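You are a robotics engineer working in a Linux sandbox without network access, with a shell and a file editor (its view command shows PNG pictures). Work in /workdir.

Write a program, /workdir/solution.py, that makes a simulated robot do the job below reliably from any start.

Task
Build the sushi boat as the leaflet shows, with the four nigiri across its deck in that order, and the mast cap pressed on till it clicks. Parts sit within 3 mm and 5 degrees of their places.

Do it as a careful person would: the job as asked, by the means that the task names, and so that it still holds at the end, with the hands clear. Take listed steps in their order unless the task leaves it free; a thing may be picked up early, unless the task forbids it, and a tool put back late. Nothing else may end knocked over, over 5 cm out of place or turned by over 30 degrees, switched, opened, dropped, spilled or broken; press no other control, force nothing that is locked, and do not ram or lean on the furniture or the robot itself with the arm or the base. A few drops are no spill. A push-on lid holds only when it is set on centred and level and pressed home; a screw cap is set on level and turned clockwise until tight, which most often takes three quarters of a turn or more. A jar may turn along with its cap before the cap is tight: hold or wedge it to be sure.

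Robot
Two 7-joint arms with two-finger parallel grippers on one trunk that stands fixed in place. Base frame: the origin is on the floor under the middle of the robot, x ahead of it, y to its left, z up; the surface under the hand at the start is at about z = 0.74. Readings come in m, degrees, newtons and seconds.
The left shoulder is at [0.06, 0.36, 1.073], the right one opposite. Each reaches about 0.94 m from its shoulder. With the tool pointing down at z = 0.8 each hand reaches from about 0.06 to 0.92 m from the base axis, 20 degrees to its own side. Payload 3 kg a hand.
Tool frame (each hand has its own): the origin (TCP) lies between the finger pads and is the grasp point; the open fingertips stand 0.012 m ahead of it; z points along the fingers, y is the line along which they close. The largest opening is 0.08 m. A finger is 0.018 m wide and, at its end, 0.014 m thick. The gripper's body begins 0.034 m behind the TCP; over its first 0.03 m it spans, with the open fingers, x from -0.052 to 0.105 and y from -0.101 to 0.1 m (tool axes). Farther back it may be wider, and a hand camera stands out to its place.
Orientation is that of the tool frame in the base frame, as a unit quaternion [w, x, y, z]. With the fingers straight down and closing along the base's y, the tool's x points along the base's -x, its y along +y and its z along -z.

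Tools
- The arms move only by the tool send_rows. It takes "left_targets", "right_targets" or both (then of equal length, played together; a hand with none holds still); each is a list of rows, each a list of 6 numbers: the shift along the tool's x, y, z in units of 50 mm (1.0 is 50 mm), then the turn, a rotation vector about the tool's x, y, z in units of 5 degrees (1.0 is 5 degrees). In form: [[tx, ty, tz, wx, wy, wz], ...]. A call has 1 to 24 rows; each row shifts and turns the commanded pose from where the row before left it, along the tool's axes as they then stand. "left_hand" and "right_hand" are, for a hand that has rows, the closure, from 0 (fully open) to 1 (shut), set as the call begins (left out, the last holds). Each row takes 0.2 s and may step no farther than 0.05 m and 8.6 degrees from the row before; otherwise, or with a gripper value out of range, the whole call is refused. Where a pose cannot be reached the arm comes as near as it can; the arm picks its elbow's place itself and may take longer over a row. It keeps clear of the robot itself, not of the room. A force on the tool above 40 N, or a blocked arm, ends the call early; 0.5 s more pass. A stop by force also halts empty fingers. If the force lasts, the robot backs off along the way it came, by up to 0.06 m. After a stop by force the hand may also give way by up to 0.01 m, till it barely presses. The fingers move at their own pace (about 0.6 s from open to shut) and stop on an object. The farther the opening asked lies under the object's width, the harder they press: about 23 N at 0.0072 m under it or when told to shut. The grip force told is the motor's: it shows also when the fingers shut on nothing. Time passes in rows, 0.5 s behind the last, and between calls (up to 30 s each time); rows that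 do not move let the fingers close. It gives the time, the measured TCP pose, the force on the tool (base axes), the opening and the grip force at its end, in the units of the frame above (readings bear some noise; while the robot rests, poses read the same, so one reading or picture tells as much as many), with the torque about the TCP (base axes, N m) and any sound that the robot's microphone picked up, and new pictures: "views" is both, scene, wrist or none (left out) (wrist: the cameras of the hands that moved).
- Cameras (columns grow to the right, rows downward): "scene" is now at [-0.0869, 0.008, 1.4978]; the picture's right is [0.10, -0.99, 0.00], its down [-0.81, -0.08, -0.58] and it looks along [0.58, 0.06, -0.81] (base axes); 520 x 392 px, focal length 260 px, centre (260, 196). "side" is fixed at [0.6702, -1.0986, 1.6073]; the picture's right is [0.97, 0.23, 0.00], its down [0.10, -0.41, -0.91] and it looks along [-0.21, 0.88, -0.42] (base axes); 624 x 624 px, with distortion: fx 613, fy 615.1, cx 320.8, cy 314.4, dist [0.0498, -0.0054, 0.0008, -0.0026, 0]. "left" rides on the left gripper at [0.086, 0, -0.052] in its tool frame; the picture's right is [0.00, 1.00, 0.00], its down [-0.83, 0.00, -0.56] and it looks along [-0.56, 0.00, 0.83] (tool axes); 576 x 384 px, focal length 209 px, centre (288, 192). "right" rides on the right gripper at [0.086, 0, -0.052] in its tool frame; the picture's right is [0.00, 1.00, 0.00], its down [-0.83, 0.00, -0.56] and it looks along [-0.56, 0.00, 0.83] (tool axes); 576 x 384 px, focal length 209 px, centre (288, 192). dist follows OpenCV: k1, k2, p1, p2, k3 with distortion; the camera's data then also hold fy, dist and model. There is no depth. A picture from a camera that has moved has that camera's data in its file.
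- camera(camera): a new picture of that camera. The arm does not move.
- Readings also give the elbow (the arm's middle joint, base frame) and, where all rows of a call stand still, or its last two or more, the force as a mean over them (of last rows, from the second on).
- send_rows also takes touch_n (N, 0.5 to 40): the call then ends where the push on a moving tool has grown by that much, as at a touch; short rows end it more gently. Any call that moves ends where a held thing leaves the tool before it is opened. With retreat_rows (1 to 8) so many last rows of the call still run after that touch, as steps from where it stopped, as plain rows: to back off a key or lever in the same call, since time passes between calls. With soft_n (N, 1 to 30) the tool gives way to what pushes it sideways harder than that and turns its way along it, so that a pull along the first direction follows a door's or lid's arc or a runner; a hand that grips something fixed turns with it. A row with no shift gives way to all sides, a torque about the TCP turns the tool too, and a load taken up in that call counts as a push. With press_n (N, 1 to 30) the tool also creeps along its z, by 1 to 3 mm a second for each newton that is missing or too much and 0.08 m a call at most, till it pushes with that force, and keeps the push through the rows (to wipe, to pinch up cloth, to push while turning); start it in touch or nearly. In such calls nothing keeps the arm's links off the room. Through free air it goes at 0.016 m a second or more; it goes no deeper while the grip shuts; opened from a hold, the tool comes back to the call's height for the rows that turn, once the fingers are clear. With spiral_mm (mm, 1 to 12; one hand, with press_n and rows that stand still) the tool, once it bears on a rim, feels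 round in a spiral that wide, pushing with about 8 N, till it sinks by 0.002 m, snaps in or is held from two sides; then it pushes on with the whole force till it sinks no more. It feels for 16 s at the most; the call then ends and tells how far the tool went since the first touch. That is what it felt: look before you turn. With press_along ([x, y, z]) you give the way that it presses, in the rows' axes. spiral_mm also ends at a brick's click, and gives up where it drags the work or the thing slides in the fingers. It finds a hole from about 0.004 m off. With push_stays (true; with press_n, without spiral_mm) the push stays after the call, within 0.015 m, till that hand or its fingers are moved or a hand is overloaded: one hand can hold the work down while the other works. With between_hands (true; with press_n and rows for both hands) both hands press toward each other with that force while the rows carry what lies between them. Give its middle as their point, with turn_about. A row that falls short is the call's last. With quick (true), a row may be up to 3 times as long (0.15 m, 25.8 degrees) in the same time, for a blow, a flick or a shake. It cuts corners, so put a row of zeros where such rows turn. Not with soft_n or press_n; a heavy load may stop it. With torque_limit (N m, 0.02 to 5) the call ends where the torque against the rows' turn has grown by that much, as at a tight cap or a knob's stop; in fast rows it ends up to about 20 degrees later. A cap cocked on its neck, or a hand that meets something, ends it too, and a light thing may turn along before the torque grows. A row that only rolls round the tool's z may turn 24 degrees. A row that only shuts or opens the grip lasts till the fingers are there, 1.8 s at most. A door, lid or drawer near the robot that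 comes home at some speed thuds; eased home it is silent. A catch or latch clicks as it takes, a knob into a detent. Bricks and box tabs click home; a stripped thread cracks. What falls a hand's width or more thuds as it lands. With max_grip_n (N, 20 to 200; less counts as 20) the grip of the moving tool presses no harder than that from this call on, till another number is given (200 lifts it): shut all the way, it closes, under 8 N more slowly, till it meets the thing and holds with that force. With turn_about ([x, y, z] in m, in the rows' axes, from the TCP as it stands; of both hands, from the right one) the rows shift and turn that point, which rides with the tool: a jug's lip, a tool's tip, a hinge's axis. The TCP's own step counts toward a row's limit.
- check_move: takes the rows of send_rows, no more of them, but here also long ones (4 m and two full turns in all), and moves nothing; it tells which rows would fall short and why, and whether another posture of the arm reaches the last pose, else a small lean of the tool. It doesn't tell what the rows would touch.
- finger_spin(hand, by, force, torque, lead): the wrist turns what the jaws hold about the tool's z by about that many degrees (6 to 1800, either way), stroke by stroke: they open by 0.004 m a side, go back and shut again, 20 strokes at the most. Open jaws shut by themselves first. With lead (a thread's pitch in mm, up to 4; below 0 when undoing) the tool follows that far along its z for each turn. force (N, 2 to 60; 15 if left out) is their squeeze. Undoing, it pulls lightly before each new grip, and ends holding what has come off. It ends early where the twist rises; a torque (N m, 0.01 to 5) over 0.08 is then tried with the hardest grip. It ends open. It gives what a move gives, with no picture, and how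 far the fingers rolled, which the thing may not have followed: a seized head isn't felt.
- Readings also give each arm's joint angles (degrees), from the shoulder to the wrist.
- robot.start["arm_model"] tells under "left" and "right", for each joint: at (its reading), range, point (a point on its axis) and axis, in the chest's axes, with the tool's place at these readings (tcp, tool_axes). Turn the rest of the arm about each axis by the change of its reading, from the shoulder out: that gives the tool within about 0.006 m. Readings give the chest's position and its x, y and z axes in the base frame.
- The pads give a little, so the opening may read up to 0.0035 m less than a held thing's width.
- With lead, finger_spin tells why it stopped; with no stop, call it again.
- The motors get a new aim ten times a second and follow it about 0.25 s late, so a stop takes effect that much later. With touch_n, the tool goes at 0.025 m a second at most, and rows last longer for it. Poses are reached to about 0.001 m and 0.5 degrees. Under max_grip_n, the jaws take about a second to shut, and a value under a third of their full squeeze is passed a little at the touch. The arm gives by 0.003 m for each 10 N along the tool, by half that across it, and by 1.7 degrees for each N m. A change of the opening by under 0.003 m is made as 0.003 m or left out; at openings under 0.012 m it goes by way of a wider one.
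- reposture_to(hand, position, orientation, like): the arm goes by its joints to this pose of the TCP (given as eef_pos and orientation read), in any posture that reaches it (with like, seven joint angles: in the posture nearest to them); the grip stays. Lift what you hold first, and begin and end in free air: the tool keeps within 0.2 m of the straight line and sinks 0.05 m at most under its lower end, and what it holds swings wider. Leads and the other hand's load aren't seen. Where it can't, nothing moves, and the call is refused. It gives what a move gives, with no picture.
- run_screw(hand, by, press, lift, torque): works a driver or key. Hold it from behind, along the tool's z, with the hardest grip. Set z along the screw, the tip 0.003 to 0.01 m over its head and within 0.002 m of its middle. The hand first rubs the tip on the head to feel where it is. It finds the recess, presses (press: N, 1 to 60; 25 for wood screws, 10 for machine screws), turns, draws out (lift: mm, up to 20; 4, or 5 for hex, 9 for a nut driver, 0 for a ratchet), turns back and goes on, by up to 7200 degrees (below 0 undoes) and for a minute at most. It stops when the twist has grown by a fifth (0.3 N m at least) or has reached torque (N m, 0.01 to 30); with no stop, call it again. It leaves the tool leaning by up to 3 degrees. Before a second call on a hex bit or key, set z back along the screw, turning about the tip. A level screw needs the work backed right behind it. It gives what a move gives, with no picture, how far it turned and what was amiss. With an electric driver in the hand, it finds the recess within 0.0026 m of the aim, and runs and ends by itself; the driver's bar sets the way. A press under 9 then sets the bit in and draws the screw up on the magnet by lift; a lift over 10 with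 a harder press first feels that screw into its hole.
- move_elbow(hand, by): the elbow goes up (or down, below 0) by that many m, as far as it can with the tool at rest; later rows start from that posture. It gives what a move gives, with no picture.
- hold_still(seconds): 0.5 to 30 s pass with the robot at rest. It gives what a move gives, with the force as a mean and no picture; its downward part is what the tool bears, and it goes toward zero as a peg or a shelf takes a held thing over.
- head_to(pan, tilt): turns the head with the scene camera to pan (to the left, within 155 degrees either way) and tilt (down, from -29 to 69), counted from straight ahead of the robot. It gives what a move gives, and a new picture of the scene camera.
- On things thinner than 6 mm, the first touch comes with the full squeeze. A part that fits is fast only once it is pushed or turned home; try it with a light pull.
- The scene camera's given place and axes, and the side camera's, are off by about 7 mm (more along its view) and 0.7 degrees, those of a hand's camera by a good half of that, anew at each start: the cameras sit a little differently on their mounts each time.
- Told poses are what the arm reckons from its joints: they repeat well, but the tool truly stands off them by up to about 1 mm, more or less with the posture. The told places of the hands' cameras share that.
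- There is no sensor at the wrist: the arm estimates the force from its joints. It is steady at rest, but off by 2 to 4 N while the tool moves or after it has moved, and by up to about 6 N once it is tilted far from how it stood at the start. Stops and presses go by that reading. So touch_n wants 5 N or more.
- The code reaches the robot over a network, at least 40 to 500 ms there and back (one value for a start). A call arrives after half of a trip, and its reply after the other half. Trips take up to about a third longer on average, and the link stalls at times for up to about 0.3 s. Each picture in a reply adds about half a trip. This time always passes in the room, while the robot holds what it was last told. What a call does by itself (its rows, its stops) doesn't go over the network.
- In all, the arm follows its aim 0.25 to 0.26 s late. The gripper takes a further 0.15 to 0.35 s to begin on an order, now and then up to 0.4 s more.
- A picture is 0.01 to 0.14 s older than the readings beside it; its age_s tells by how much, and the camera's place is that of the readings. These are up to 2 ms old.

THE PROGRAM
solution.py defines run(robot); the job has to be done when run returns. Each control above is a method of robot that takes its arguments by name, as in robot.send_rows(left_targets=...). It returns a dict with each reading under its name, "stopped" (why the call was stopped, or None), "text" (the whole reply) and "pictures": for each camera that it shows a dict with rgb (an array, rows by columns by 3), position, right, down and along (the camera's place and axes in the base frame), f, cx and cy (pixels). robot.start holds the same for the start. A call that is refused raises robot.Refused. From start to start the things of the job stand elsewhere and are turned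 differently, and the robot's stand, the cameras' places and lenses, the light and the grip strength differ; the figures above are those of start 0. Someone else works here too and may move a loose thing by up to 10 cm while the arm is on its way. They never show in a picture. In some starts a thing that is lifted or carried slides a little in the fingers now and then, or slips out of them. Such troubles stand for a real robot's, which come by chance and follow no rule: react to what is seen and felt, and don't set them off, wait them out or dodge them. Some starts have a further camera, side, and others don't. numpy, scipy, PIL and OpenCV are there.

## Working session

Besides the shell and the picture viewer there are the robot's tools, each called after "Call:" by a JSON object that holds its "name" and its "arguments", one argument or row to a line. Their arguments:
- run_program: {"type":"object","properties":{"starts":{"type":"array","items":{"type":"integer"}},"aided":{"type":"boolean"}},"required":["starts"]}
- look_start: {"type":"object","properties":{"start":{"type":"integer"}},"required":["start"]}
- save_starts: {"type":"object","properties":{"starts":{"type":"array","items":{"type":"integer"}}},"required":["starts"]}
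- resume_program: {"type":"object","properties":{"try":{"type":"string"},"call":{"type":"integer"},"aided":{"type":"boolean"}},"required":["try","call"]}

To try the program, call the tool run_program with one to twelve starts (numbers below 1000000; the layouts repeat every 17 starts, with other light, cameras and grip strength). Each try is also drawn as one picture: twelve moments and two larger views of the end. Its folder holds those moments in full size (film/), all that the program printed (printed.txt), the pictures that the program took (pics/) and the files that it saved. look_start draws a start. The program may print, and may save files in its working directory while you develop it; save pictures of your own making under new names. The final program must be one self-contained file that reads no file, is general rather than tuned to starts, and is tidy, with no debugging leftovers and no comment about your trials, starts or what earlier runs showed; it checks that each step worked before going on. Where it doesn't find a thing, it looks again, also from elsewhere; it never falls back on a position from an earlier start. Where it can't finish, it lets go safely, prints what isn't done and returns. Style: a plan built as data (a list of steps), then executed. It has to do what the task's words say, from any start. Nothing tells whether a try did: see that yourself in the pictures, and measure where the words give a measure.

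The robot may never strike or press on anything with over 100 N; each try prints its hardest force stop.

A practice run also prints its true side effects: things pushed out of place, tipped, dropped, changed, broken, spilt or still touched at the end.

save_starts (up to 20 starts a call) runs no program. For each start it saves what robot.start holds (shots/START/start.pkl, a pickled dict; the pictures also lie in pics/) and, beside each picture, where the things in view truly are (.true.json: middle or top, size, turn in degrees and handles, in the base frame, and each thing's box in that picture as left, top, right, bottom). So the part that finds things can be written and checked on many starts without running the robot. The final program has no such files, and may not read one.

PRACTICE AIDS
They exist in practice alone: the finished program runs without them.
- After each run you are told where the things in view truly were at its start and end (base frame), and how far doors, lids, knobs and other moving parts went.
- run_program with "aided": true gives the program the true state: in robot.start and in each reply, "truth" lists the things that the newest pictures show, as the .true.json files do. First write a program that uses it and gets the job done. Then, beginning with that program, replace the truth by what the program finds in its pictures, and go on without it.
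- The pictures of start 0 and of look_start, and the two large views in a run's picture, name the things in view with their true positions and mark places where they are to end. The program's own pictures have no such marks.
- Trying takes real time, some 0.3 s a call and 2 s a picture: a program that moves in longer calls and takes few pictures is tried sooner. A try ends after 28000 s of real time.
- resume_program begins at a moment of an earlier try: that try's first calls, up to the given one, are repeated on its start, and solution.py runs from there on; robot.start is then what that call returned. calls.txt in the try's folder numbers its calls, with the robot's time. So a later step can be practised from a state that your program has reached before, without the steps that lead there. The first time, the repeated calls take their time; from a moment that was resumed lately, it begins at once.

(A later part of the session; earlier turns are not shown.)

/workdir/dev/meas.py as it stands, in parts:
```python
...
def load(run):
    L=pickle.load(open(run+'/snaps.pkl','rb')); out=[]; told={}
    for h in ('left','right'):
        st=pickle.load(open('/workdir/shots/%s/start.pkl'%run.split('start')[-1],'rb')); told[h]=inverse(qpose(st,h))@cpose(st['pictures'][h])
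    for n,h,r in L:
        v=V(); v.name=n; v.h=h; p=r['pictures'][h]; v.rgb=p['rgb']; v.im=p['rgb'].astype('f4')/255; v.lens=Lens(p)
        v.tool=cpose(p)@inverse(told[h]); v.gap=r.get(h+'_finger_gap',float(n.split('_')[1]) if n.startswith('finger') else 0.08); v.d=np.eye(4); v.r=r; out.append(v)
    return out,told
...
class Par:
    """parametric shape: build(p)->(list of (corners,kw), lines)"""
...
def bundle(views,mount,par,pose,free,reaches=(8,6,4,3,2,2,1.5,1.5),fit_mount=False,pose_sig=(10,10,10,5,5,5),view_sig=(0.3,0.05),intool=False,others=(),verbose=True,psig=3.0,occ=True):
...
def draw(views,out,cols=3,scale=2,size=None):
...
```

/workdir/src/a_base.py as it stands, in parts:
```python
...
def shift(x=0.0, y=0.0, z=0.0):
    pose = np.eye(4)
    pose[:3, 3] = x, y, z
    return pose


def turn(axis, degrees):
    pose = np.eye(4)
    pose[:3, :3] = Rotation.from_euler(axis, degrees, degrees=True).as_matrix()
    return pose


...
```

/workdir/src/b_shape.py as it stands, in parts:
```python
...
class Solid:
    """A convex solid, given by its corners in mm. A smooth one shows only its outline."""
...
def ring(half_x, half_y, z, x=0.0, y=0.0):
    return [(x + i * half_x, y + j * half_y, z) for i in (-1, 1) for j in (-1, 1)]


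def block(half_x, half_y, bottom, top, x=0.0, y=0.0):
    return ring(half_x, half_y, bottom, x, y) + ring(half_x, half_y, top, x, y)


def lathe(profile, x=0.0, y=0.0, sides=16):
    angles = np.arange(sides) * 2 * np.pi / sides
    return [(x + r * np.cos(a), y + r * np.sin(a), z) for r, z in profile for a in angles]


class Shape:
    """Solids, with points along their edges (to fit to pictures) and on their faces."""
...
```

View /workdir/v/a.png

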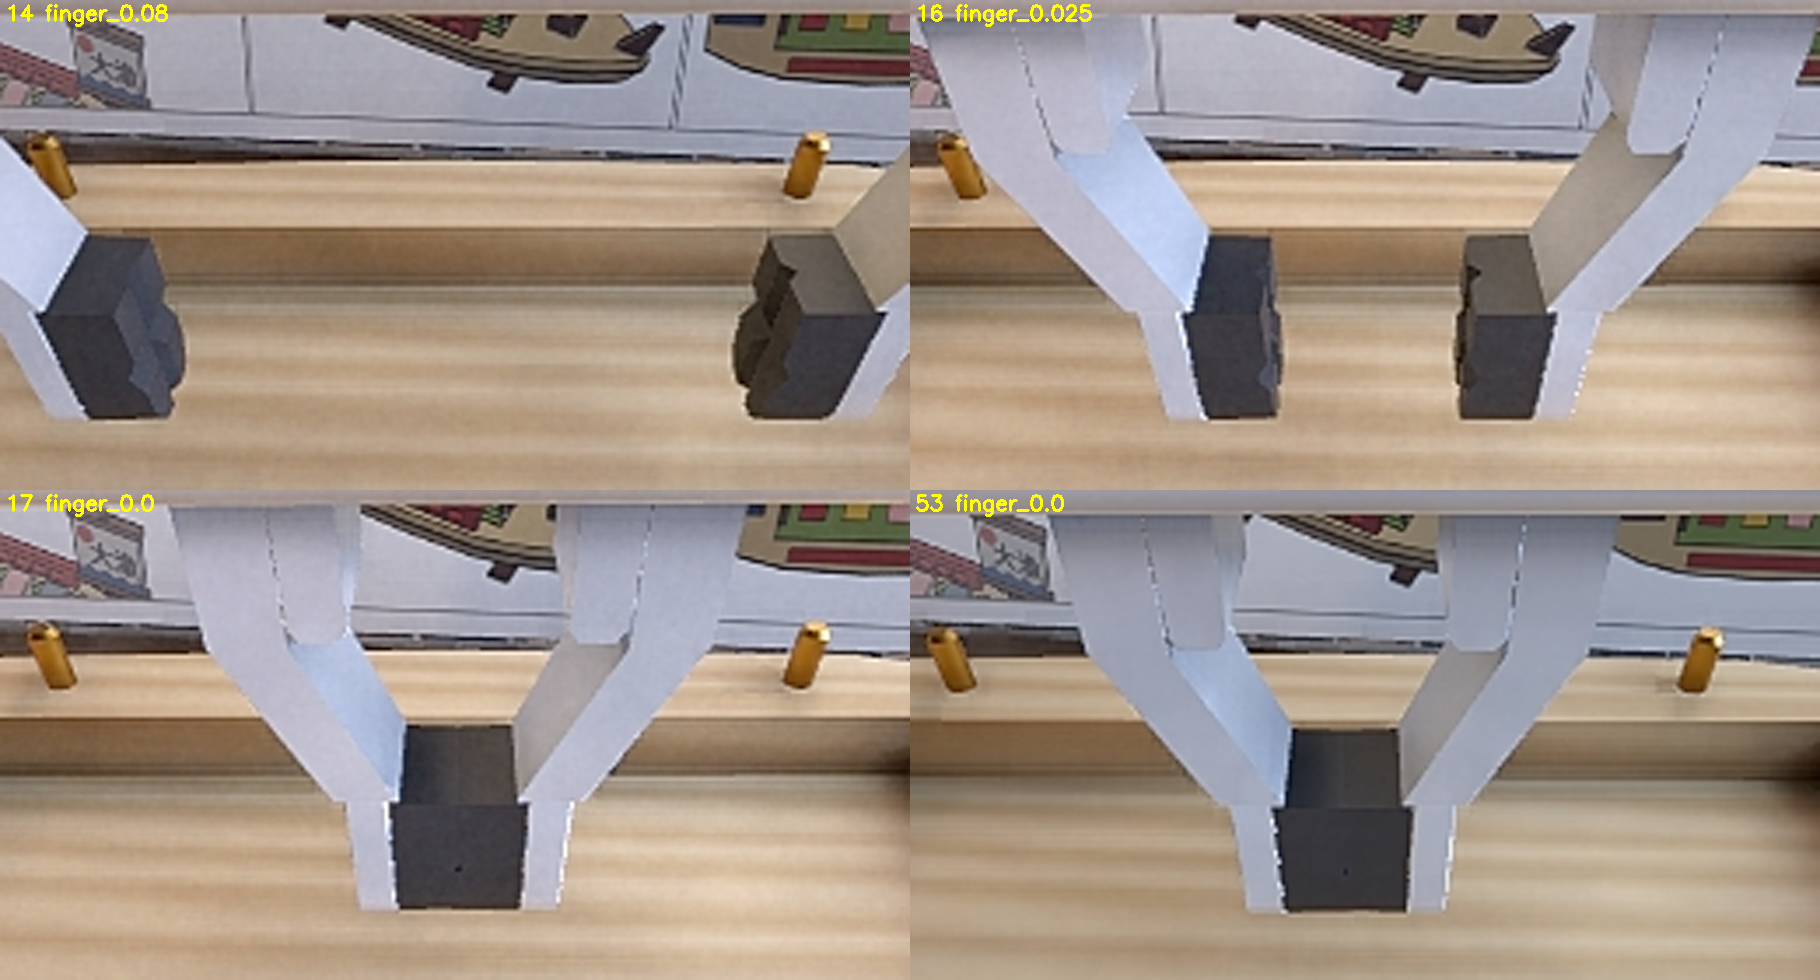

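View /workdir/v/b.png

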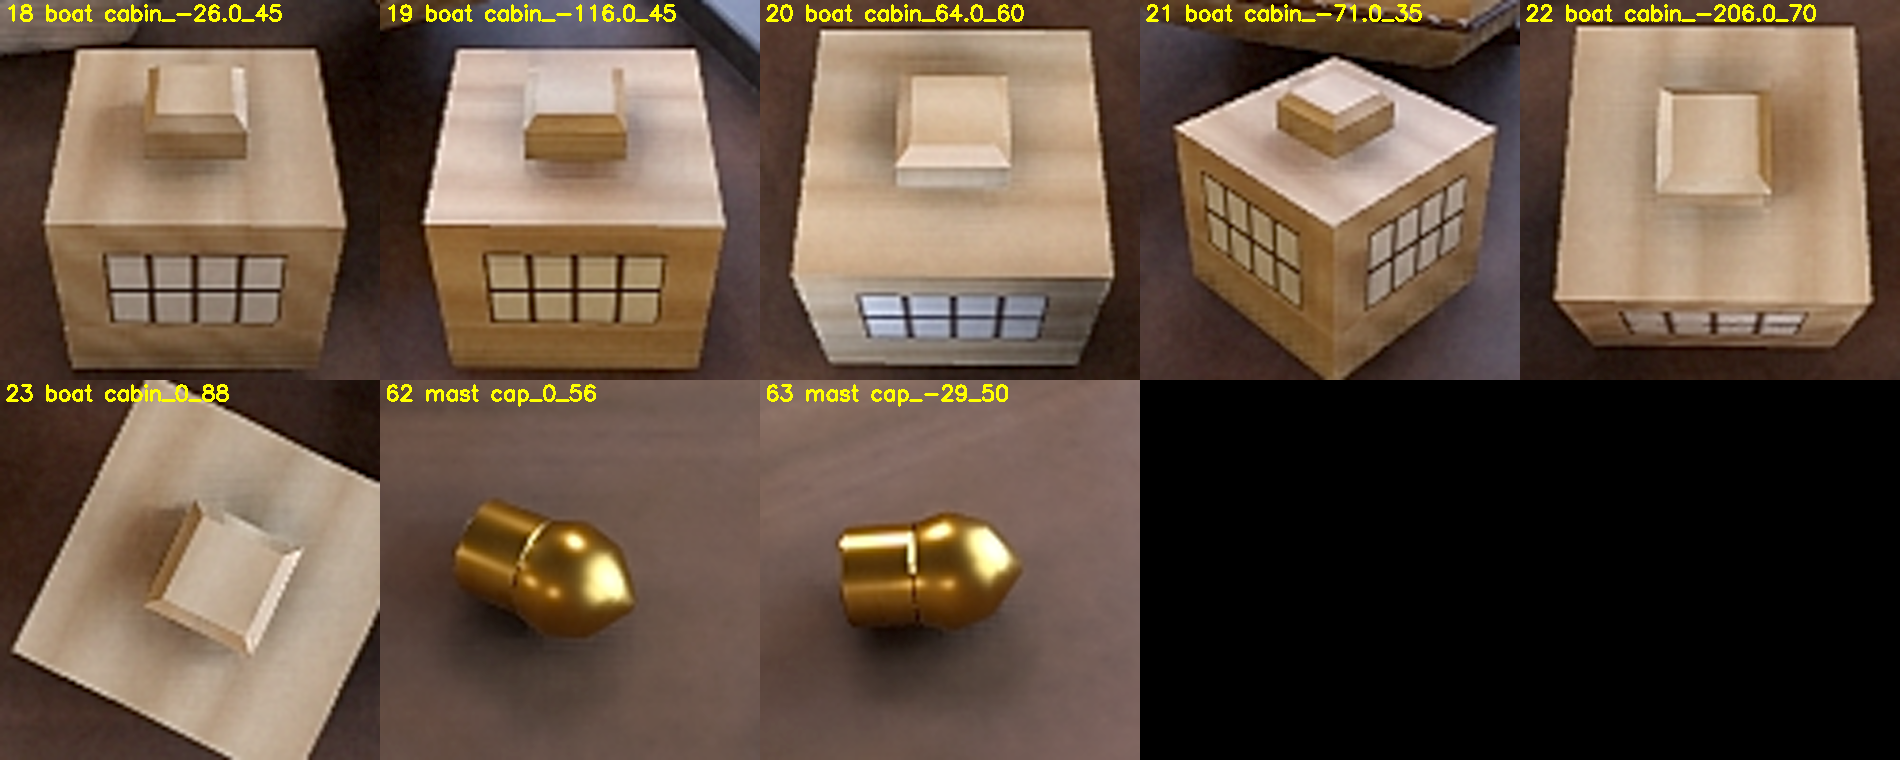

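View /workdir/v/c.png

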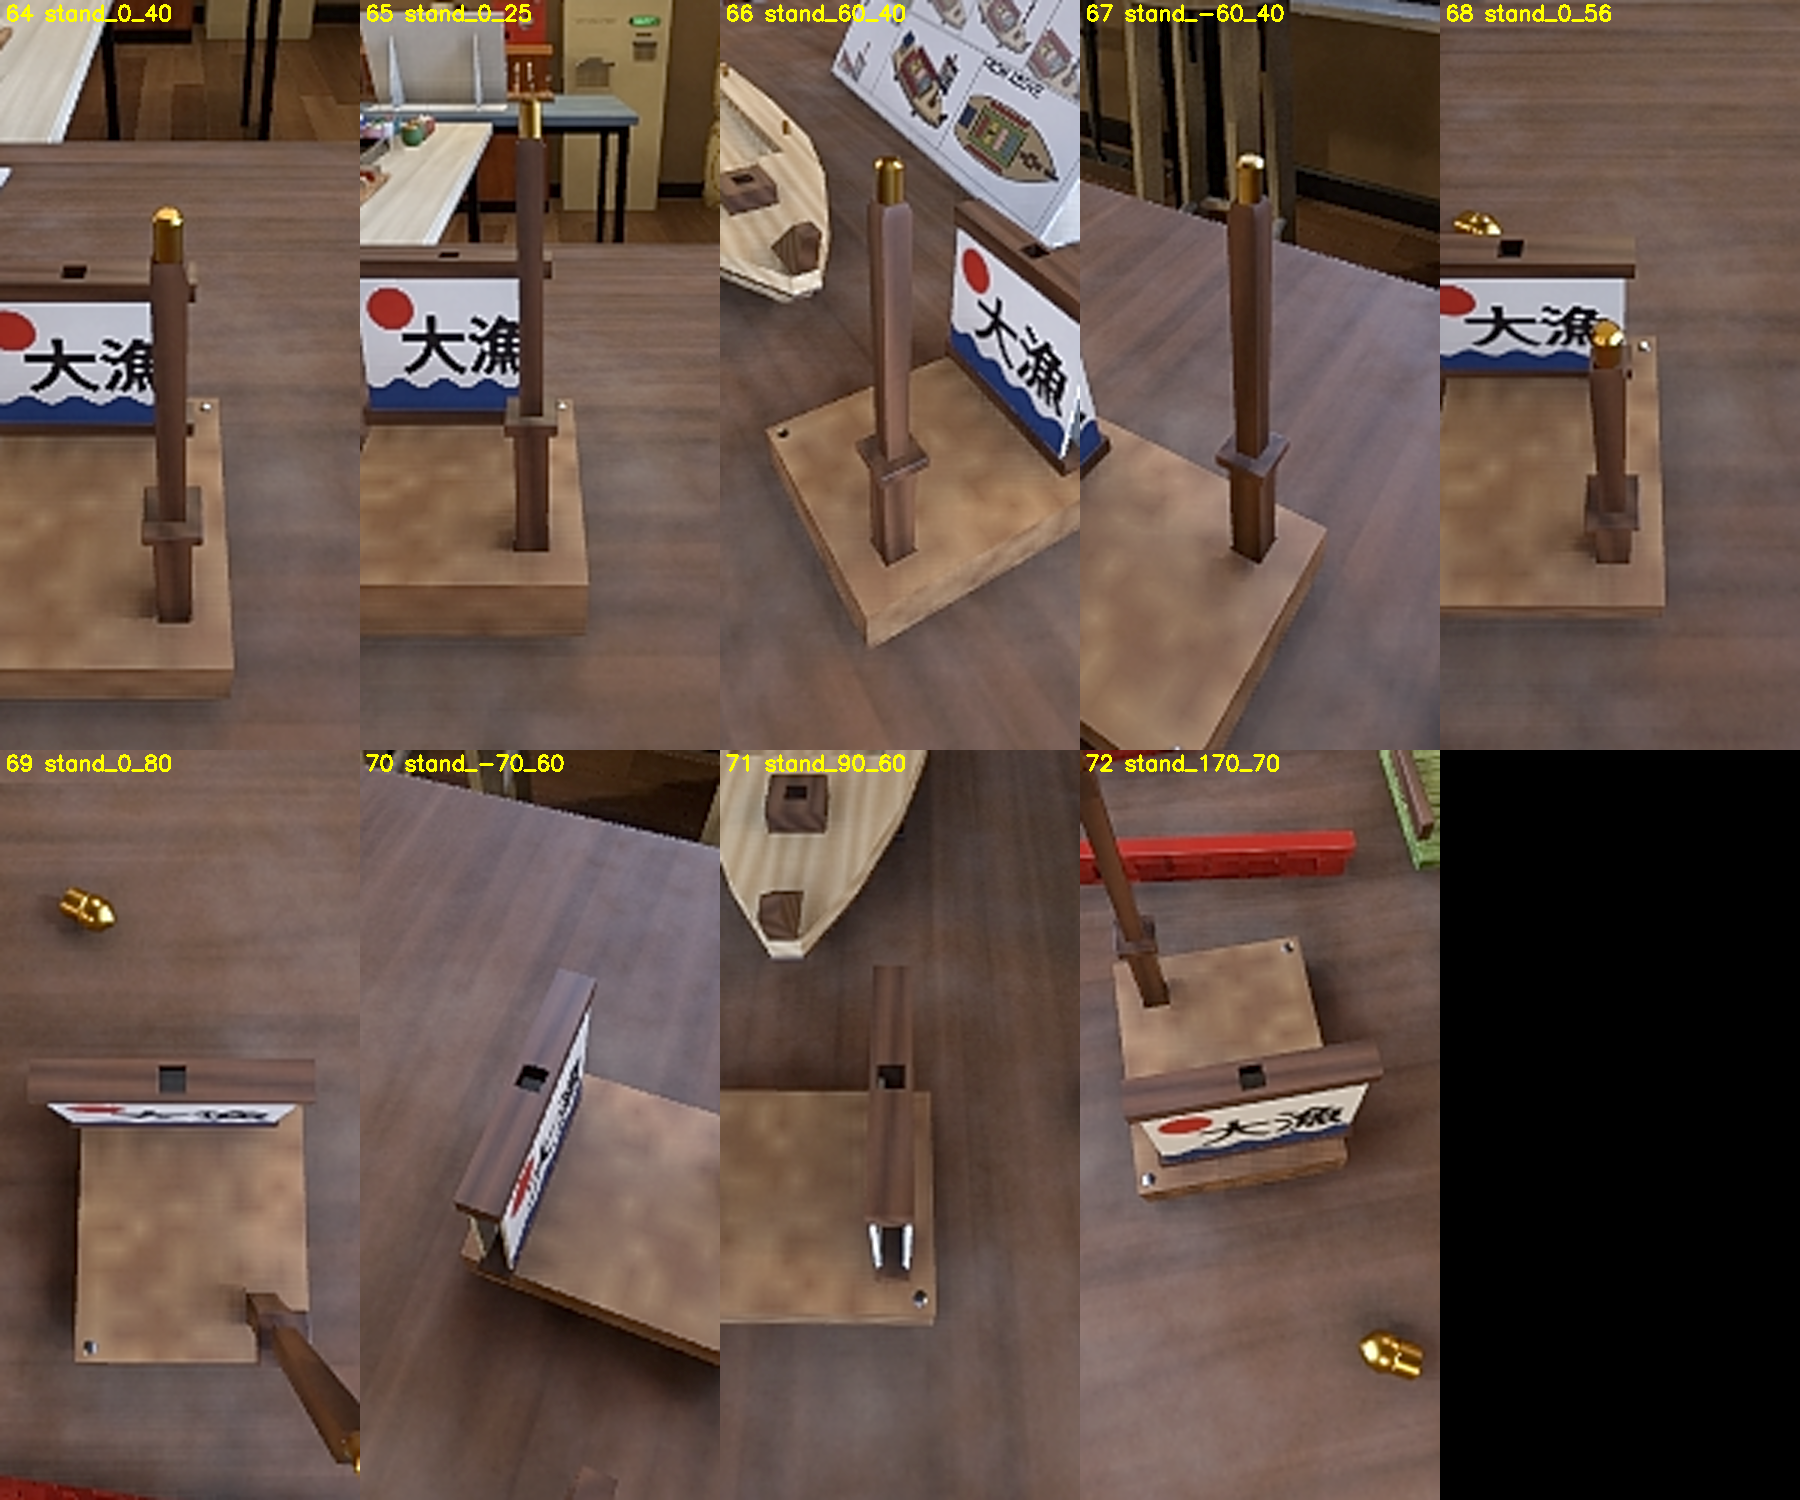

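```bash
cd /workdir && cat > dev/m_parts.py <<'EOF'
exec(open('/workdir/dev/meas.py').read())
views,told=load('runs/006_start2'); mount,_,hullpose=pickle.load(open('dev/hull_fit.pkl','rb'))
loop=lambda P:list(zip(P,P[1:]+P[:1]))
sel=lambda n:[v for v in views if v.name.startswith(n)]
nd=dict(drawn=False); sm=dict(smooth=True)
def go(name,vs,build,P,pose,fixed=(),step=1.5,size=(300,300),scale=3,out=None,**kw):
    print('==',name); par=Par(build,P,step)
    kw.setdefault('pose_sig',(3,3,0.5,0.2,0.2,3))
    pose=bundle(vs,mount,par,pose,[],reaches=(6,4,3),verbose=False,**kw)
    pose=bundle(vs,mount,par,pose,[k for k in P if k not in fixed],reaches=(4,4,3,3,2,2,1.5,1.5),**kw)
    draw(vs,f'v/fit_{name}.png',cols=len(vs) if len(vs)<7 else 5,scale=scale,size=size); return pose,par
which=sys.argv[1:]
if 'cabin' in which:
    def cabin(p):
        so=[(block(p['w'],p['w'],0,p['h']),{}),(block(p['peg'],p['peg'],p['h'],p['h1'])+ring(p['pt'],p['pt'],p['h2']),{})]
        return so,[]
    go('cabin',sel('boat cabin'),cabin,dict(w=22,h=38,peg=8,pt=6,h1=44,h2=46),shift(.571,.301,.741)@turn('z',154),others=[(Shape([Solid(block(220,74,-30,0))]),hullpose)])
if 'roof' in which:
    def roof(p):
        return [(block(p['w'],p['w'],0,p['h'])+ring(p['t'],p['t'],p['h2']),{}),(lathe([(p['kr'],p['h2']),(p['kr'],p['h2']+2),(0.5,p['h3'])]),sm)],[]
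    go('roof',sel('cabin roof'),roof,dict(w=27,h=9,t=4,h2=26,kr=3.3,h3=33),shift(.597,.471,.741)@turn('z',114),size=(320,320))
if 'nigiri' in which:
    def nig(p):
        top=[(s*p['w'],y,p['h']-p['drop']*(y/p['l'])**2) for s in (-1,1) for y in p['l']*np.linspace(-1,1,9)]
        top+=[(s*p['w'],t*p['l2'],p['hb']) for s in (-1,1) for t in (-1,1)]
        rice=ring(p['rw']-3,p['rl']-3,0)+block(p['rw'],p['rl'],3,16)
        return [(top,{}),(rice,nd)],[]
    P=dict(w=13,l=30,l2=29,h=26,drop=6,hb=14,rw=10.5,rl=22)
    go('prawn',sel('prawn'),nig,P,shift(.393,.254,.741)@turn('z',176),fixed=('rw','rl'),size=(400,400))
    go('omelette',sel('omelette'),nig,P,shift(.393,.44,.741)@turn('z',-70),fixed=('rw','rl'),size=(400,400))
if 'deck' in which:
    def deck(p):
        return [(block(p['l'],p['w'],0,p['t']),{})]+[(block(p['ht'],p['hw'],p['t'],p['h'],s*p['hx']),{}) for s in (-1,1)],[]
    go('deck',sel('bamboo'),deck,dict(l=104.5,w=47.5,t=10,ht=4,hw=36,h=28,hx=98),shift(.458,-.065,.741)@turn('z',-90),size=(640,400),scale=1.8,step=2)
if 'rail' in which:
    def rail(p):
        return [(block(p['l'],p['w'],p['h1'],p['h']),{}),(block(p['l2'],p['w2'],0,p['h1']),{})],[]
    go('rail',sel('boat rail'),rail,dict(l=87,w=6,h1=19,h=25,l2=84,w2=5.5),shift(.376,-.298,.741)@turn('z',92),size=(640,400),scale=2,step=2)
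if 'cap' in which:
    def cap(p):
        return [(lathe([(p['r'],0),(p['r'],p['h'])]),sm),(lathe([(p['r0'],p['h']),(p['r1'],14),(p['r2'],17),(p['r3'],20),(p['r4'],23.5),(0.5,p['top'])]),sm)],[]
    go('cap',sel('mast cap'),cap,dict(r=8,h=11,r0=7,r1=9,r2=9.5,r3=8.3,r4=5,top=27),shift(.765,-.254,.750)@turn('z',61+180)@turn('y',85)@shift(z=-.0135),step=1,scale=5,pose_sig=(2,2,2,5,2,0.01))
if 'stand' in which:
    vs=sel('stand')
    def mast(p):
        return [(block(p['a'],p['a'],22,p['c0']),{}),(block(p['c'],p['c'],p['c0'],p['c1']),{}),(block(p['u'],p['u'],p['c1'],p['u1'])+ring(p['u2'],p['u2'],p['u1']+3),{}),(lathe([(p['r'],p['u1']+3),(p['r'],p['top']-1.5),(p['r']-1.2,p['top'])]),sm)],[]
    mp,mpar=go('mast',vs,mast,dict(a=5.7,c=9,c0=68,c1=72,u=4,u1=167,u2=3.3,r=3,top=181),shift(.575,-.335,.745)@turn('z',-90),size=(300,600),scale=3,pose_sig=(2,2,0.01,1,1,3),psig=5)
    def sail(p):
        return [(block(p['l'],p['w'],p['t0'],p['h']),{}),(block(p['l2'],p['w'],0,p['b']),{})]+[([(i*a,s*y,z) for i in (-1,1) for y in (p['y0'],p['y1']) for a,z in ((p['cl'],p['b']),(p['cl2'],p['t0']))],{}) for s in (-1,1)],loop([(p['k'],p['k'],p['h']),(-p['k'],p['k'],p['h']),(-p['k'],-p['k'],p['h']),(p['k'],-p['k'],p['h'])])
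    oth=[(mpar.shape,mp)]
    sp,spar=go('sail',vs,sail,dict(l=46,w=7,t0=80,h=86,l2=44,b=6,y0=5,y1=6.5,cl=42,cl2=42,k=4.5),shift(.66,-.297,.767)@turn('z',-90),size=(380,400),scale=2.5,others=oth,pose_sig=(2,2,0.5,1,1,3))
    def stand(p): return [(block(p['l'],p['w'],0,p['h']),{})],[]
    go('stand',vs,stand,dict(l=52,w=59,h=26),shift(.616,-.3,.741)@turn('z',-90),size=(380,400),scale=2,others=oth+[(spar.shape,sp)],psig=5)
if 'finger' in which:
    class FP:
        def __init__(s,P): s.p=dict(P); s.make()
        def make(s): s.c={}
        def __call__(s,v):
            if v.gap not in s.c:
                def b(p):
                    g=v.gap*500; li=[]
                    for k in (-1,1):
                        Y=lambda y:k*(g+y)
                        li+=[((p['x'],Y(1),p['tip']),(p['x'],Y(p['o']-1),p['tip'])),((-p['x'],Y(1),p['back']),(-p['x'],Y(p['pad']-1),p['back'])),
                             ((p['x'],Y(p['pad']),p['back']+1),(p['x'],Y(p['pad']),p['tip']-1)),((p['x'],Y(p['o']),p['back']+1),(p['x'],Y(p['o']),p['tip']-1)),
                             ((p['x2'],Y(p['o1']),-7),(p['x2'],Y(p['o2']),-19))]
                    return [(block(1,1,-200,-190),nd)],li
                s.c[v.gap]=Par(b,s.p,1.0)
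            return s.c[v.gap]
    for h in ('left','right'):
        vs=[v for v in sel('finger') if v.h==h]
        fp=FP(dict(x=8.75,tip=12.3,back=-6.2,pad=8.5,o=13.5,x2=10,o1=14.5,o2=23))
        p=bundle(vs,mount,fp,np.eye(4),[],reaches=(4,3,3),intool=True,occ=False,pose_sig=(1,1,1,.01,.01,.01))
        p=bundle(vs,mount,fp,np.eye(4),list(fp.p),reaches=(4,3,3,2,2,1.5,1.5),intool=True,occ=False,pose_sig=(1,1,.01,.3,.01,.3))
        draw(vs,f'v/fit_finger_{h}.png',cols=2,scale=3,size=(900,300))
EOF
python3 dev/m_parts.py cabin roof nigiri deck rail cap stand finger; python3 -c "
import cv2,numpy as np
def st(ns,out):
    ims=[cv2.imread(f'v/fit_{n}.png') for n in ns]; W=max(i.shape[1] for i in ims)
    cv2.imwrite(out,np.vstack([np.pad(i,((0,0),(0,W-i.shape[1]),(0,0))) for i in ims]))
st(['roof','prawn','omelette','cap','rail'],'v/a.png'); st(['mast','finger_left'],'v/b.png')
"
```

```text
== cabin
n 1517 rms px 0.13 pose [570.65 302.51 739.81] [153.6   -0.08   0.09]
w=22.11(0.04)  h=38.04(0.10)  peg=8.06(0.03)  pt=6.03(0.04)  h1=43.83(0.13)  h2=45.92(0.13)
== roof
n 1258 rms px 0.13 pose [596.86 472.28 739.98] [114.25   0.03   0.09]
w=27.06(0.04)  h=9.83(0.11)  t=4.01(0.09)  h2=25.84(0.14)  kr=3.06(0.14)  h3=33.30(0.45)
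== prawn
n 274 rms px 0.17 pose [392.8  254.34 741.21] [176.04   0.05  -0.08]
w=13.10(0.05)  l=30.13(0.14)  l2=29.66(0.57)  h=26.38(0.59)  drop=7.81(0.29)  hb=15.61(1.19)
== omelette
n 308 rms px 0.19 pose [393.02 440.95 739.21] [-69.64   0.64   0.15]
w=13.11(0.06)  l=29.70(0.10)  l2=29.57(0.44)  h=26.33(0.57)  drop=6.38(0.22)  hb=15.96(0.62)
== deck
n 2077 rms px 0.21 pose [458.11 -64.48 740.39] [-90.23   0.03  -0.55]
l=104.26(0.18)  w=47.02(0.08)  t=11.08(0.09)  ht=3.71(0.03)  hw=34.85(0.08)  h=26.70(0.11)  hx=100.37(0.17)
== rail
n 545 rms px 0.15 pose [ 375.67 -296.92  739.07] [92.05  0.04  0.12]
l=87.15(0.27)  w=5.96(0.03)  h1=17.16(0.44)  h=25.07(0.41)  l2=83.39(0.35)  w2=5.70(0.26)
== cap
n 93 rms px 0.21 pose [ 772.17 -241.84  746.8 ] [-119.02   86.46   -0.88]
r=8.06(0.12)  h=10.93(0.22)  r0=6.51(1.30)  r1=9.36(0.29)  r2=9.36(0.25)  r3=8.22(0.37)  r4=5.15(0.48)  top=27.02(0.30)
== mast
n 2048 rms px 0.17 pose [ 574.67 -334.3   745.  ] [-89.72  -0.01  -0.11]
a=6.03(0.03)  c=9.01(0.06)  c0=73.73(0.30)  c1=73.85(0.28)  u=3.99(0.01)  u1=166.63(0.17)  u2=2.95(0.10)  r=3.07(0.05)  top=179.68(0.16)
== sail
n 2649 rms px 0.14 pose [ 660.03 -296.14  764.95] [-90.     0.07   0.1 ]
l=46.09(0.07)  w=7.01(0.04)  t0=77.43(0.16)  h=86.27(0.17)  l2=46.04(0.11)  b=8.40(0.11)  y0=4.47(0.17)  y1=6.97(0.06)  cl=41.97(0.12)  cl2=42.08(0.10)  k=4.42(0.07)
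== stand
n 1637 rms px 0.19 pose [ 615.74 -304.06  740.86] [-90.    -0.35  -0.12]
l=50.10(0.06)  w=60.01(0.10)  h=25.11(0.27)
n 233 rms px 0.39 pose [ 1.12  0.55 -0.2 ] [-0.  0.  0.]

n 301 rms px 0.20 pose [ 0.34  0.69 -0.  ] [-0.61 -0.   -0.39]
x=10.26(0.88)  tip=9.00(0.13)  back=-5.24(0.87)  pad=8.46(0.07)  o=13.33(0.09)  x2=10.59(0.89)  o1=15.03(0.21)  o2=22.74(0.22)
n 261 rms px 0.47 pose [ 1.03  0.39 -0.73] [-0.  0.  0.]

n 270 rms px 0.21 pose [ 0.26  0.45 -0.  ] [-0.51 -0.   -0.34]
x=10.22(0.88)  tip=11.24(0.17)  back=-5.79(0.88)  pad=8.37(0.08)  o=13.03(0.07)  x2=10.42(0.89)  o1=14.58(0.23)  o2=22.47(0.22)
```

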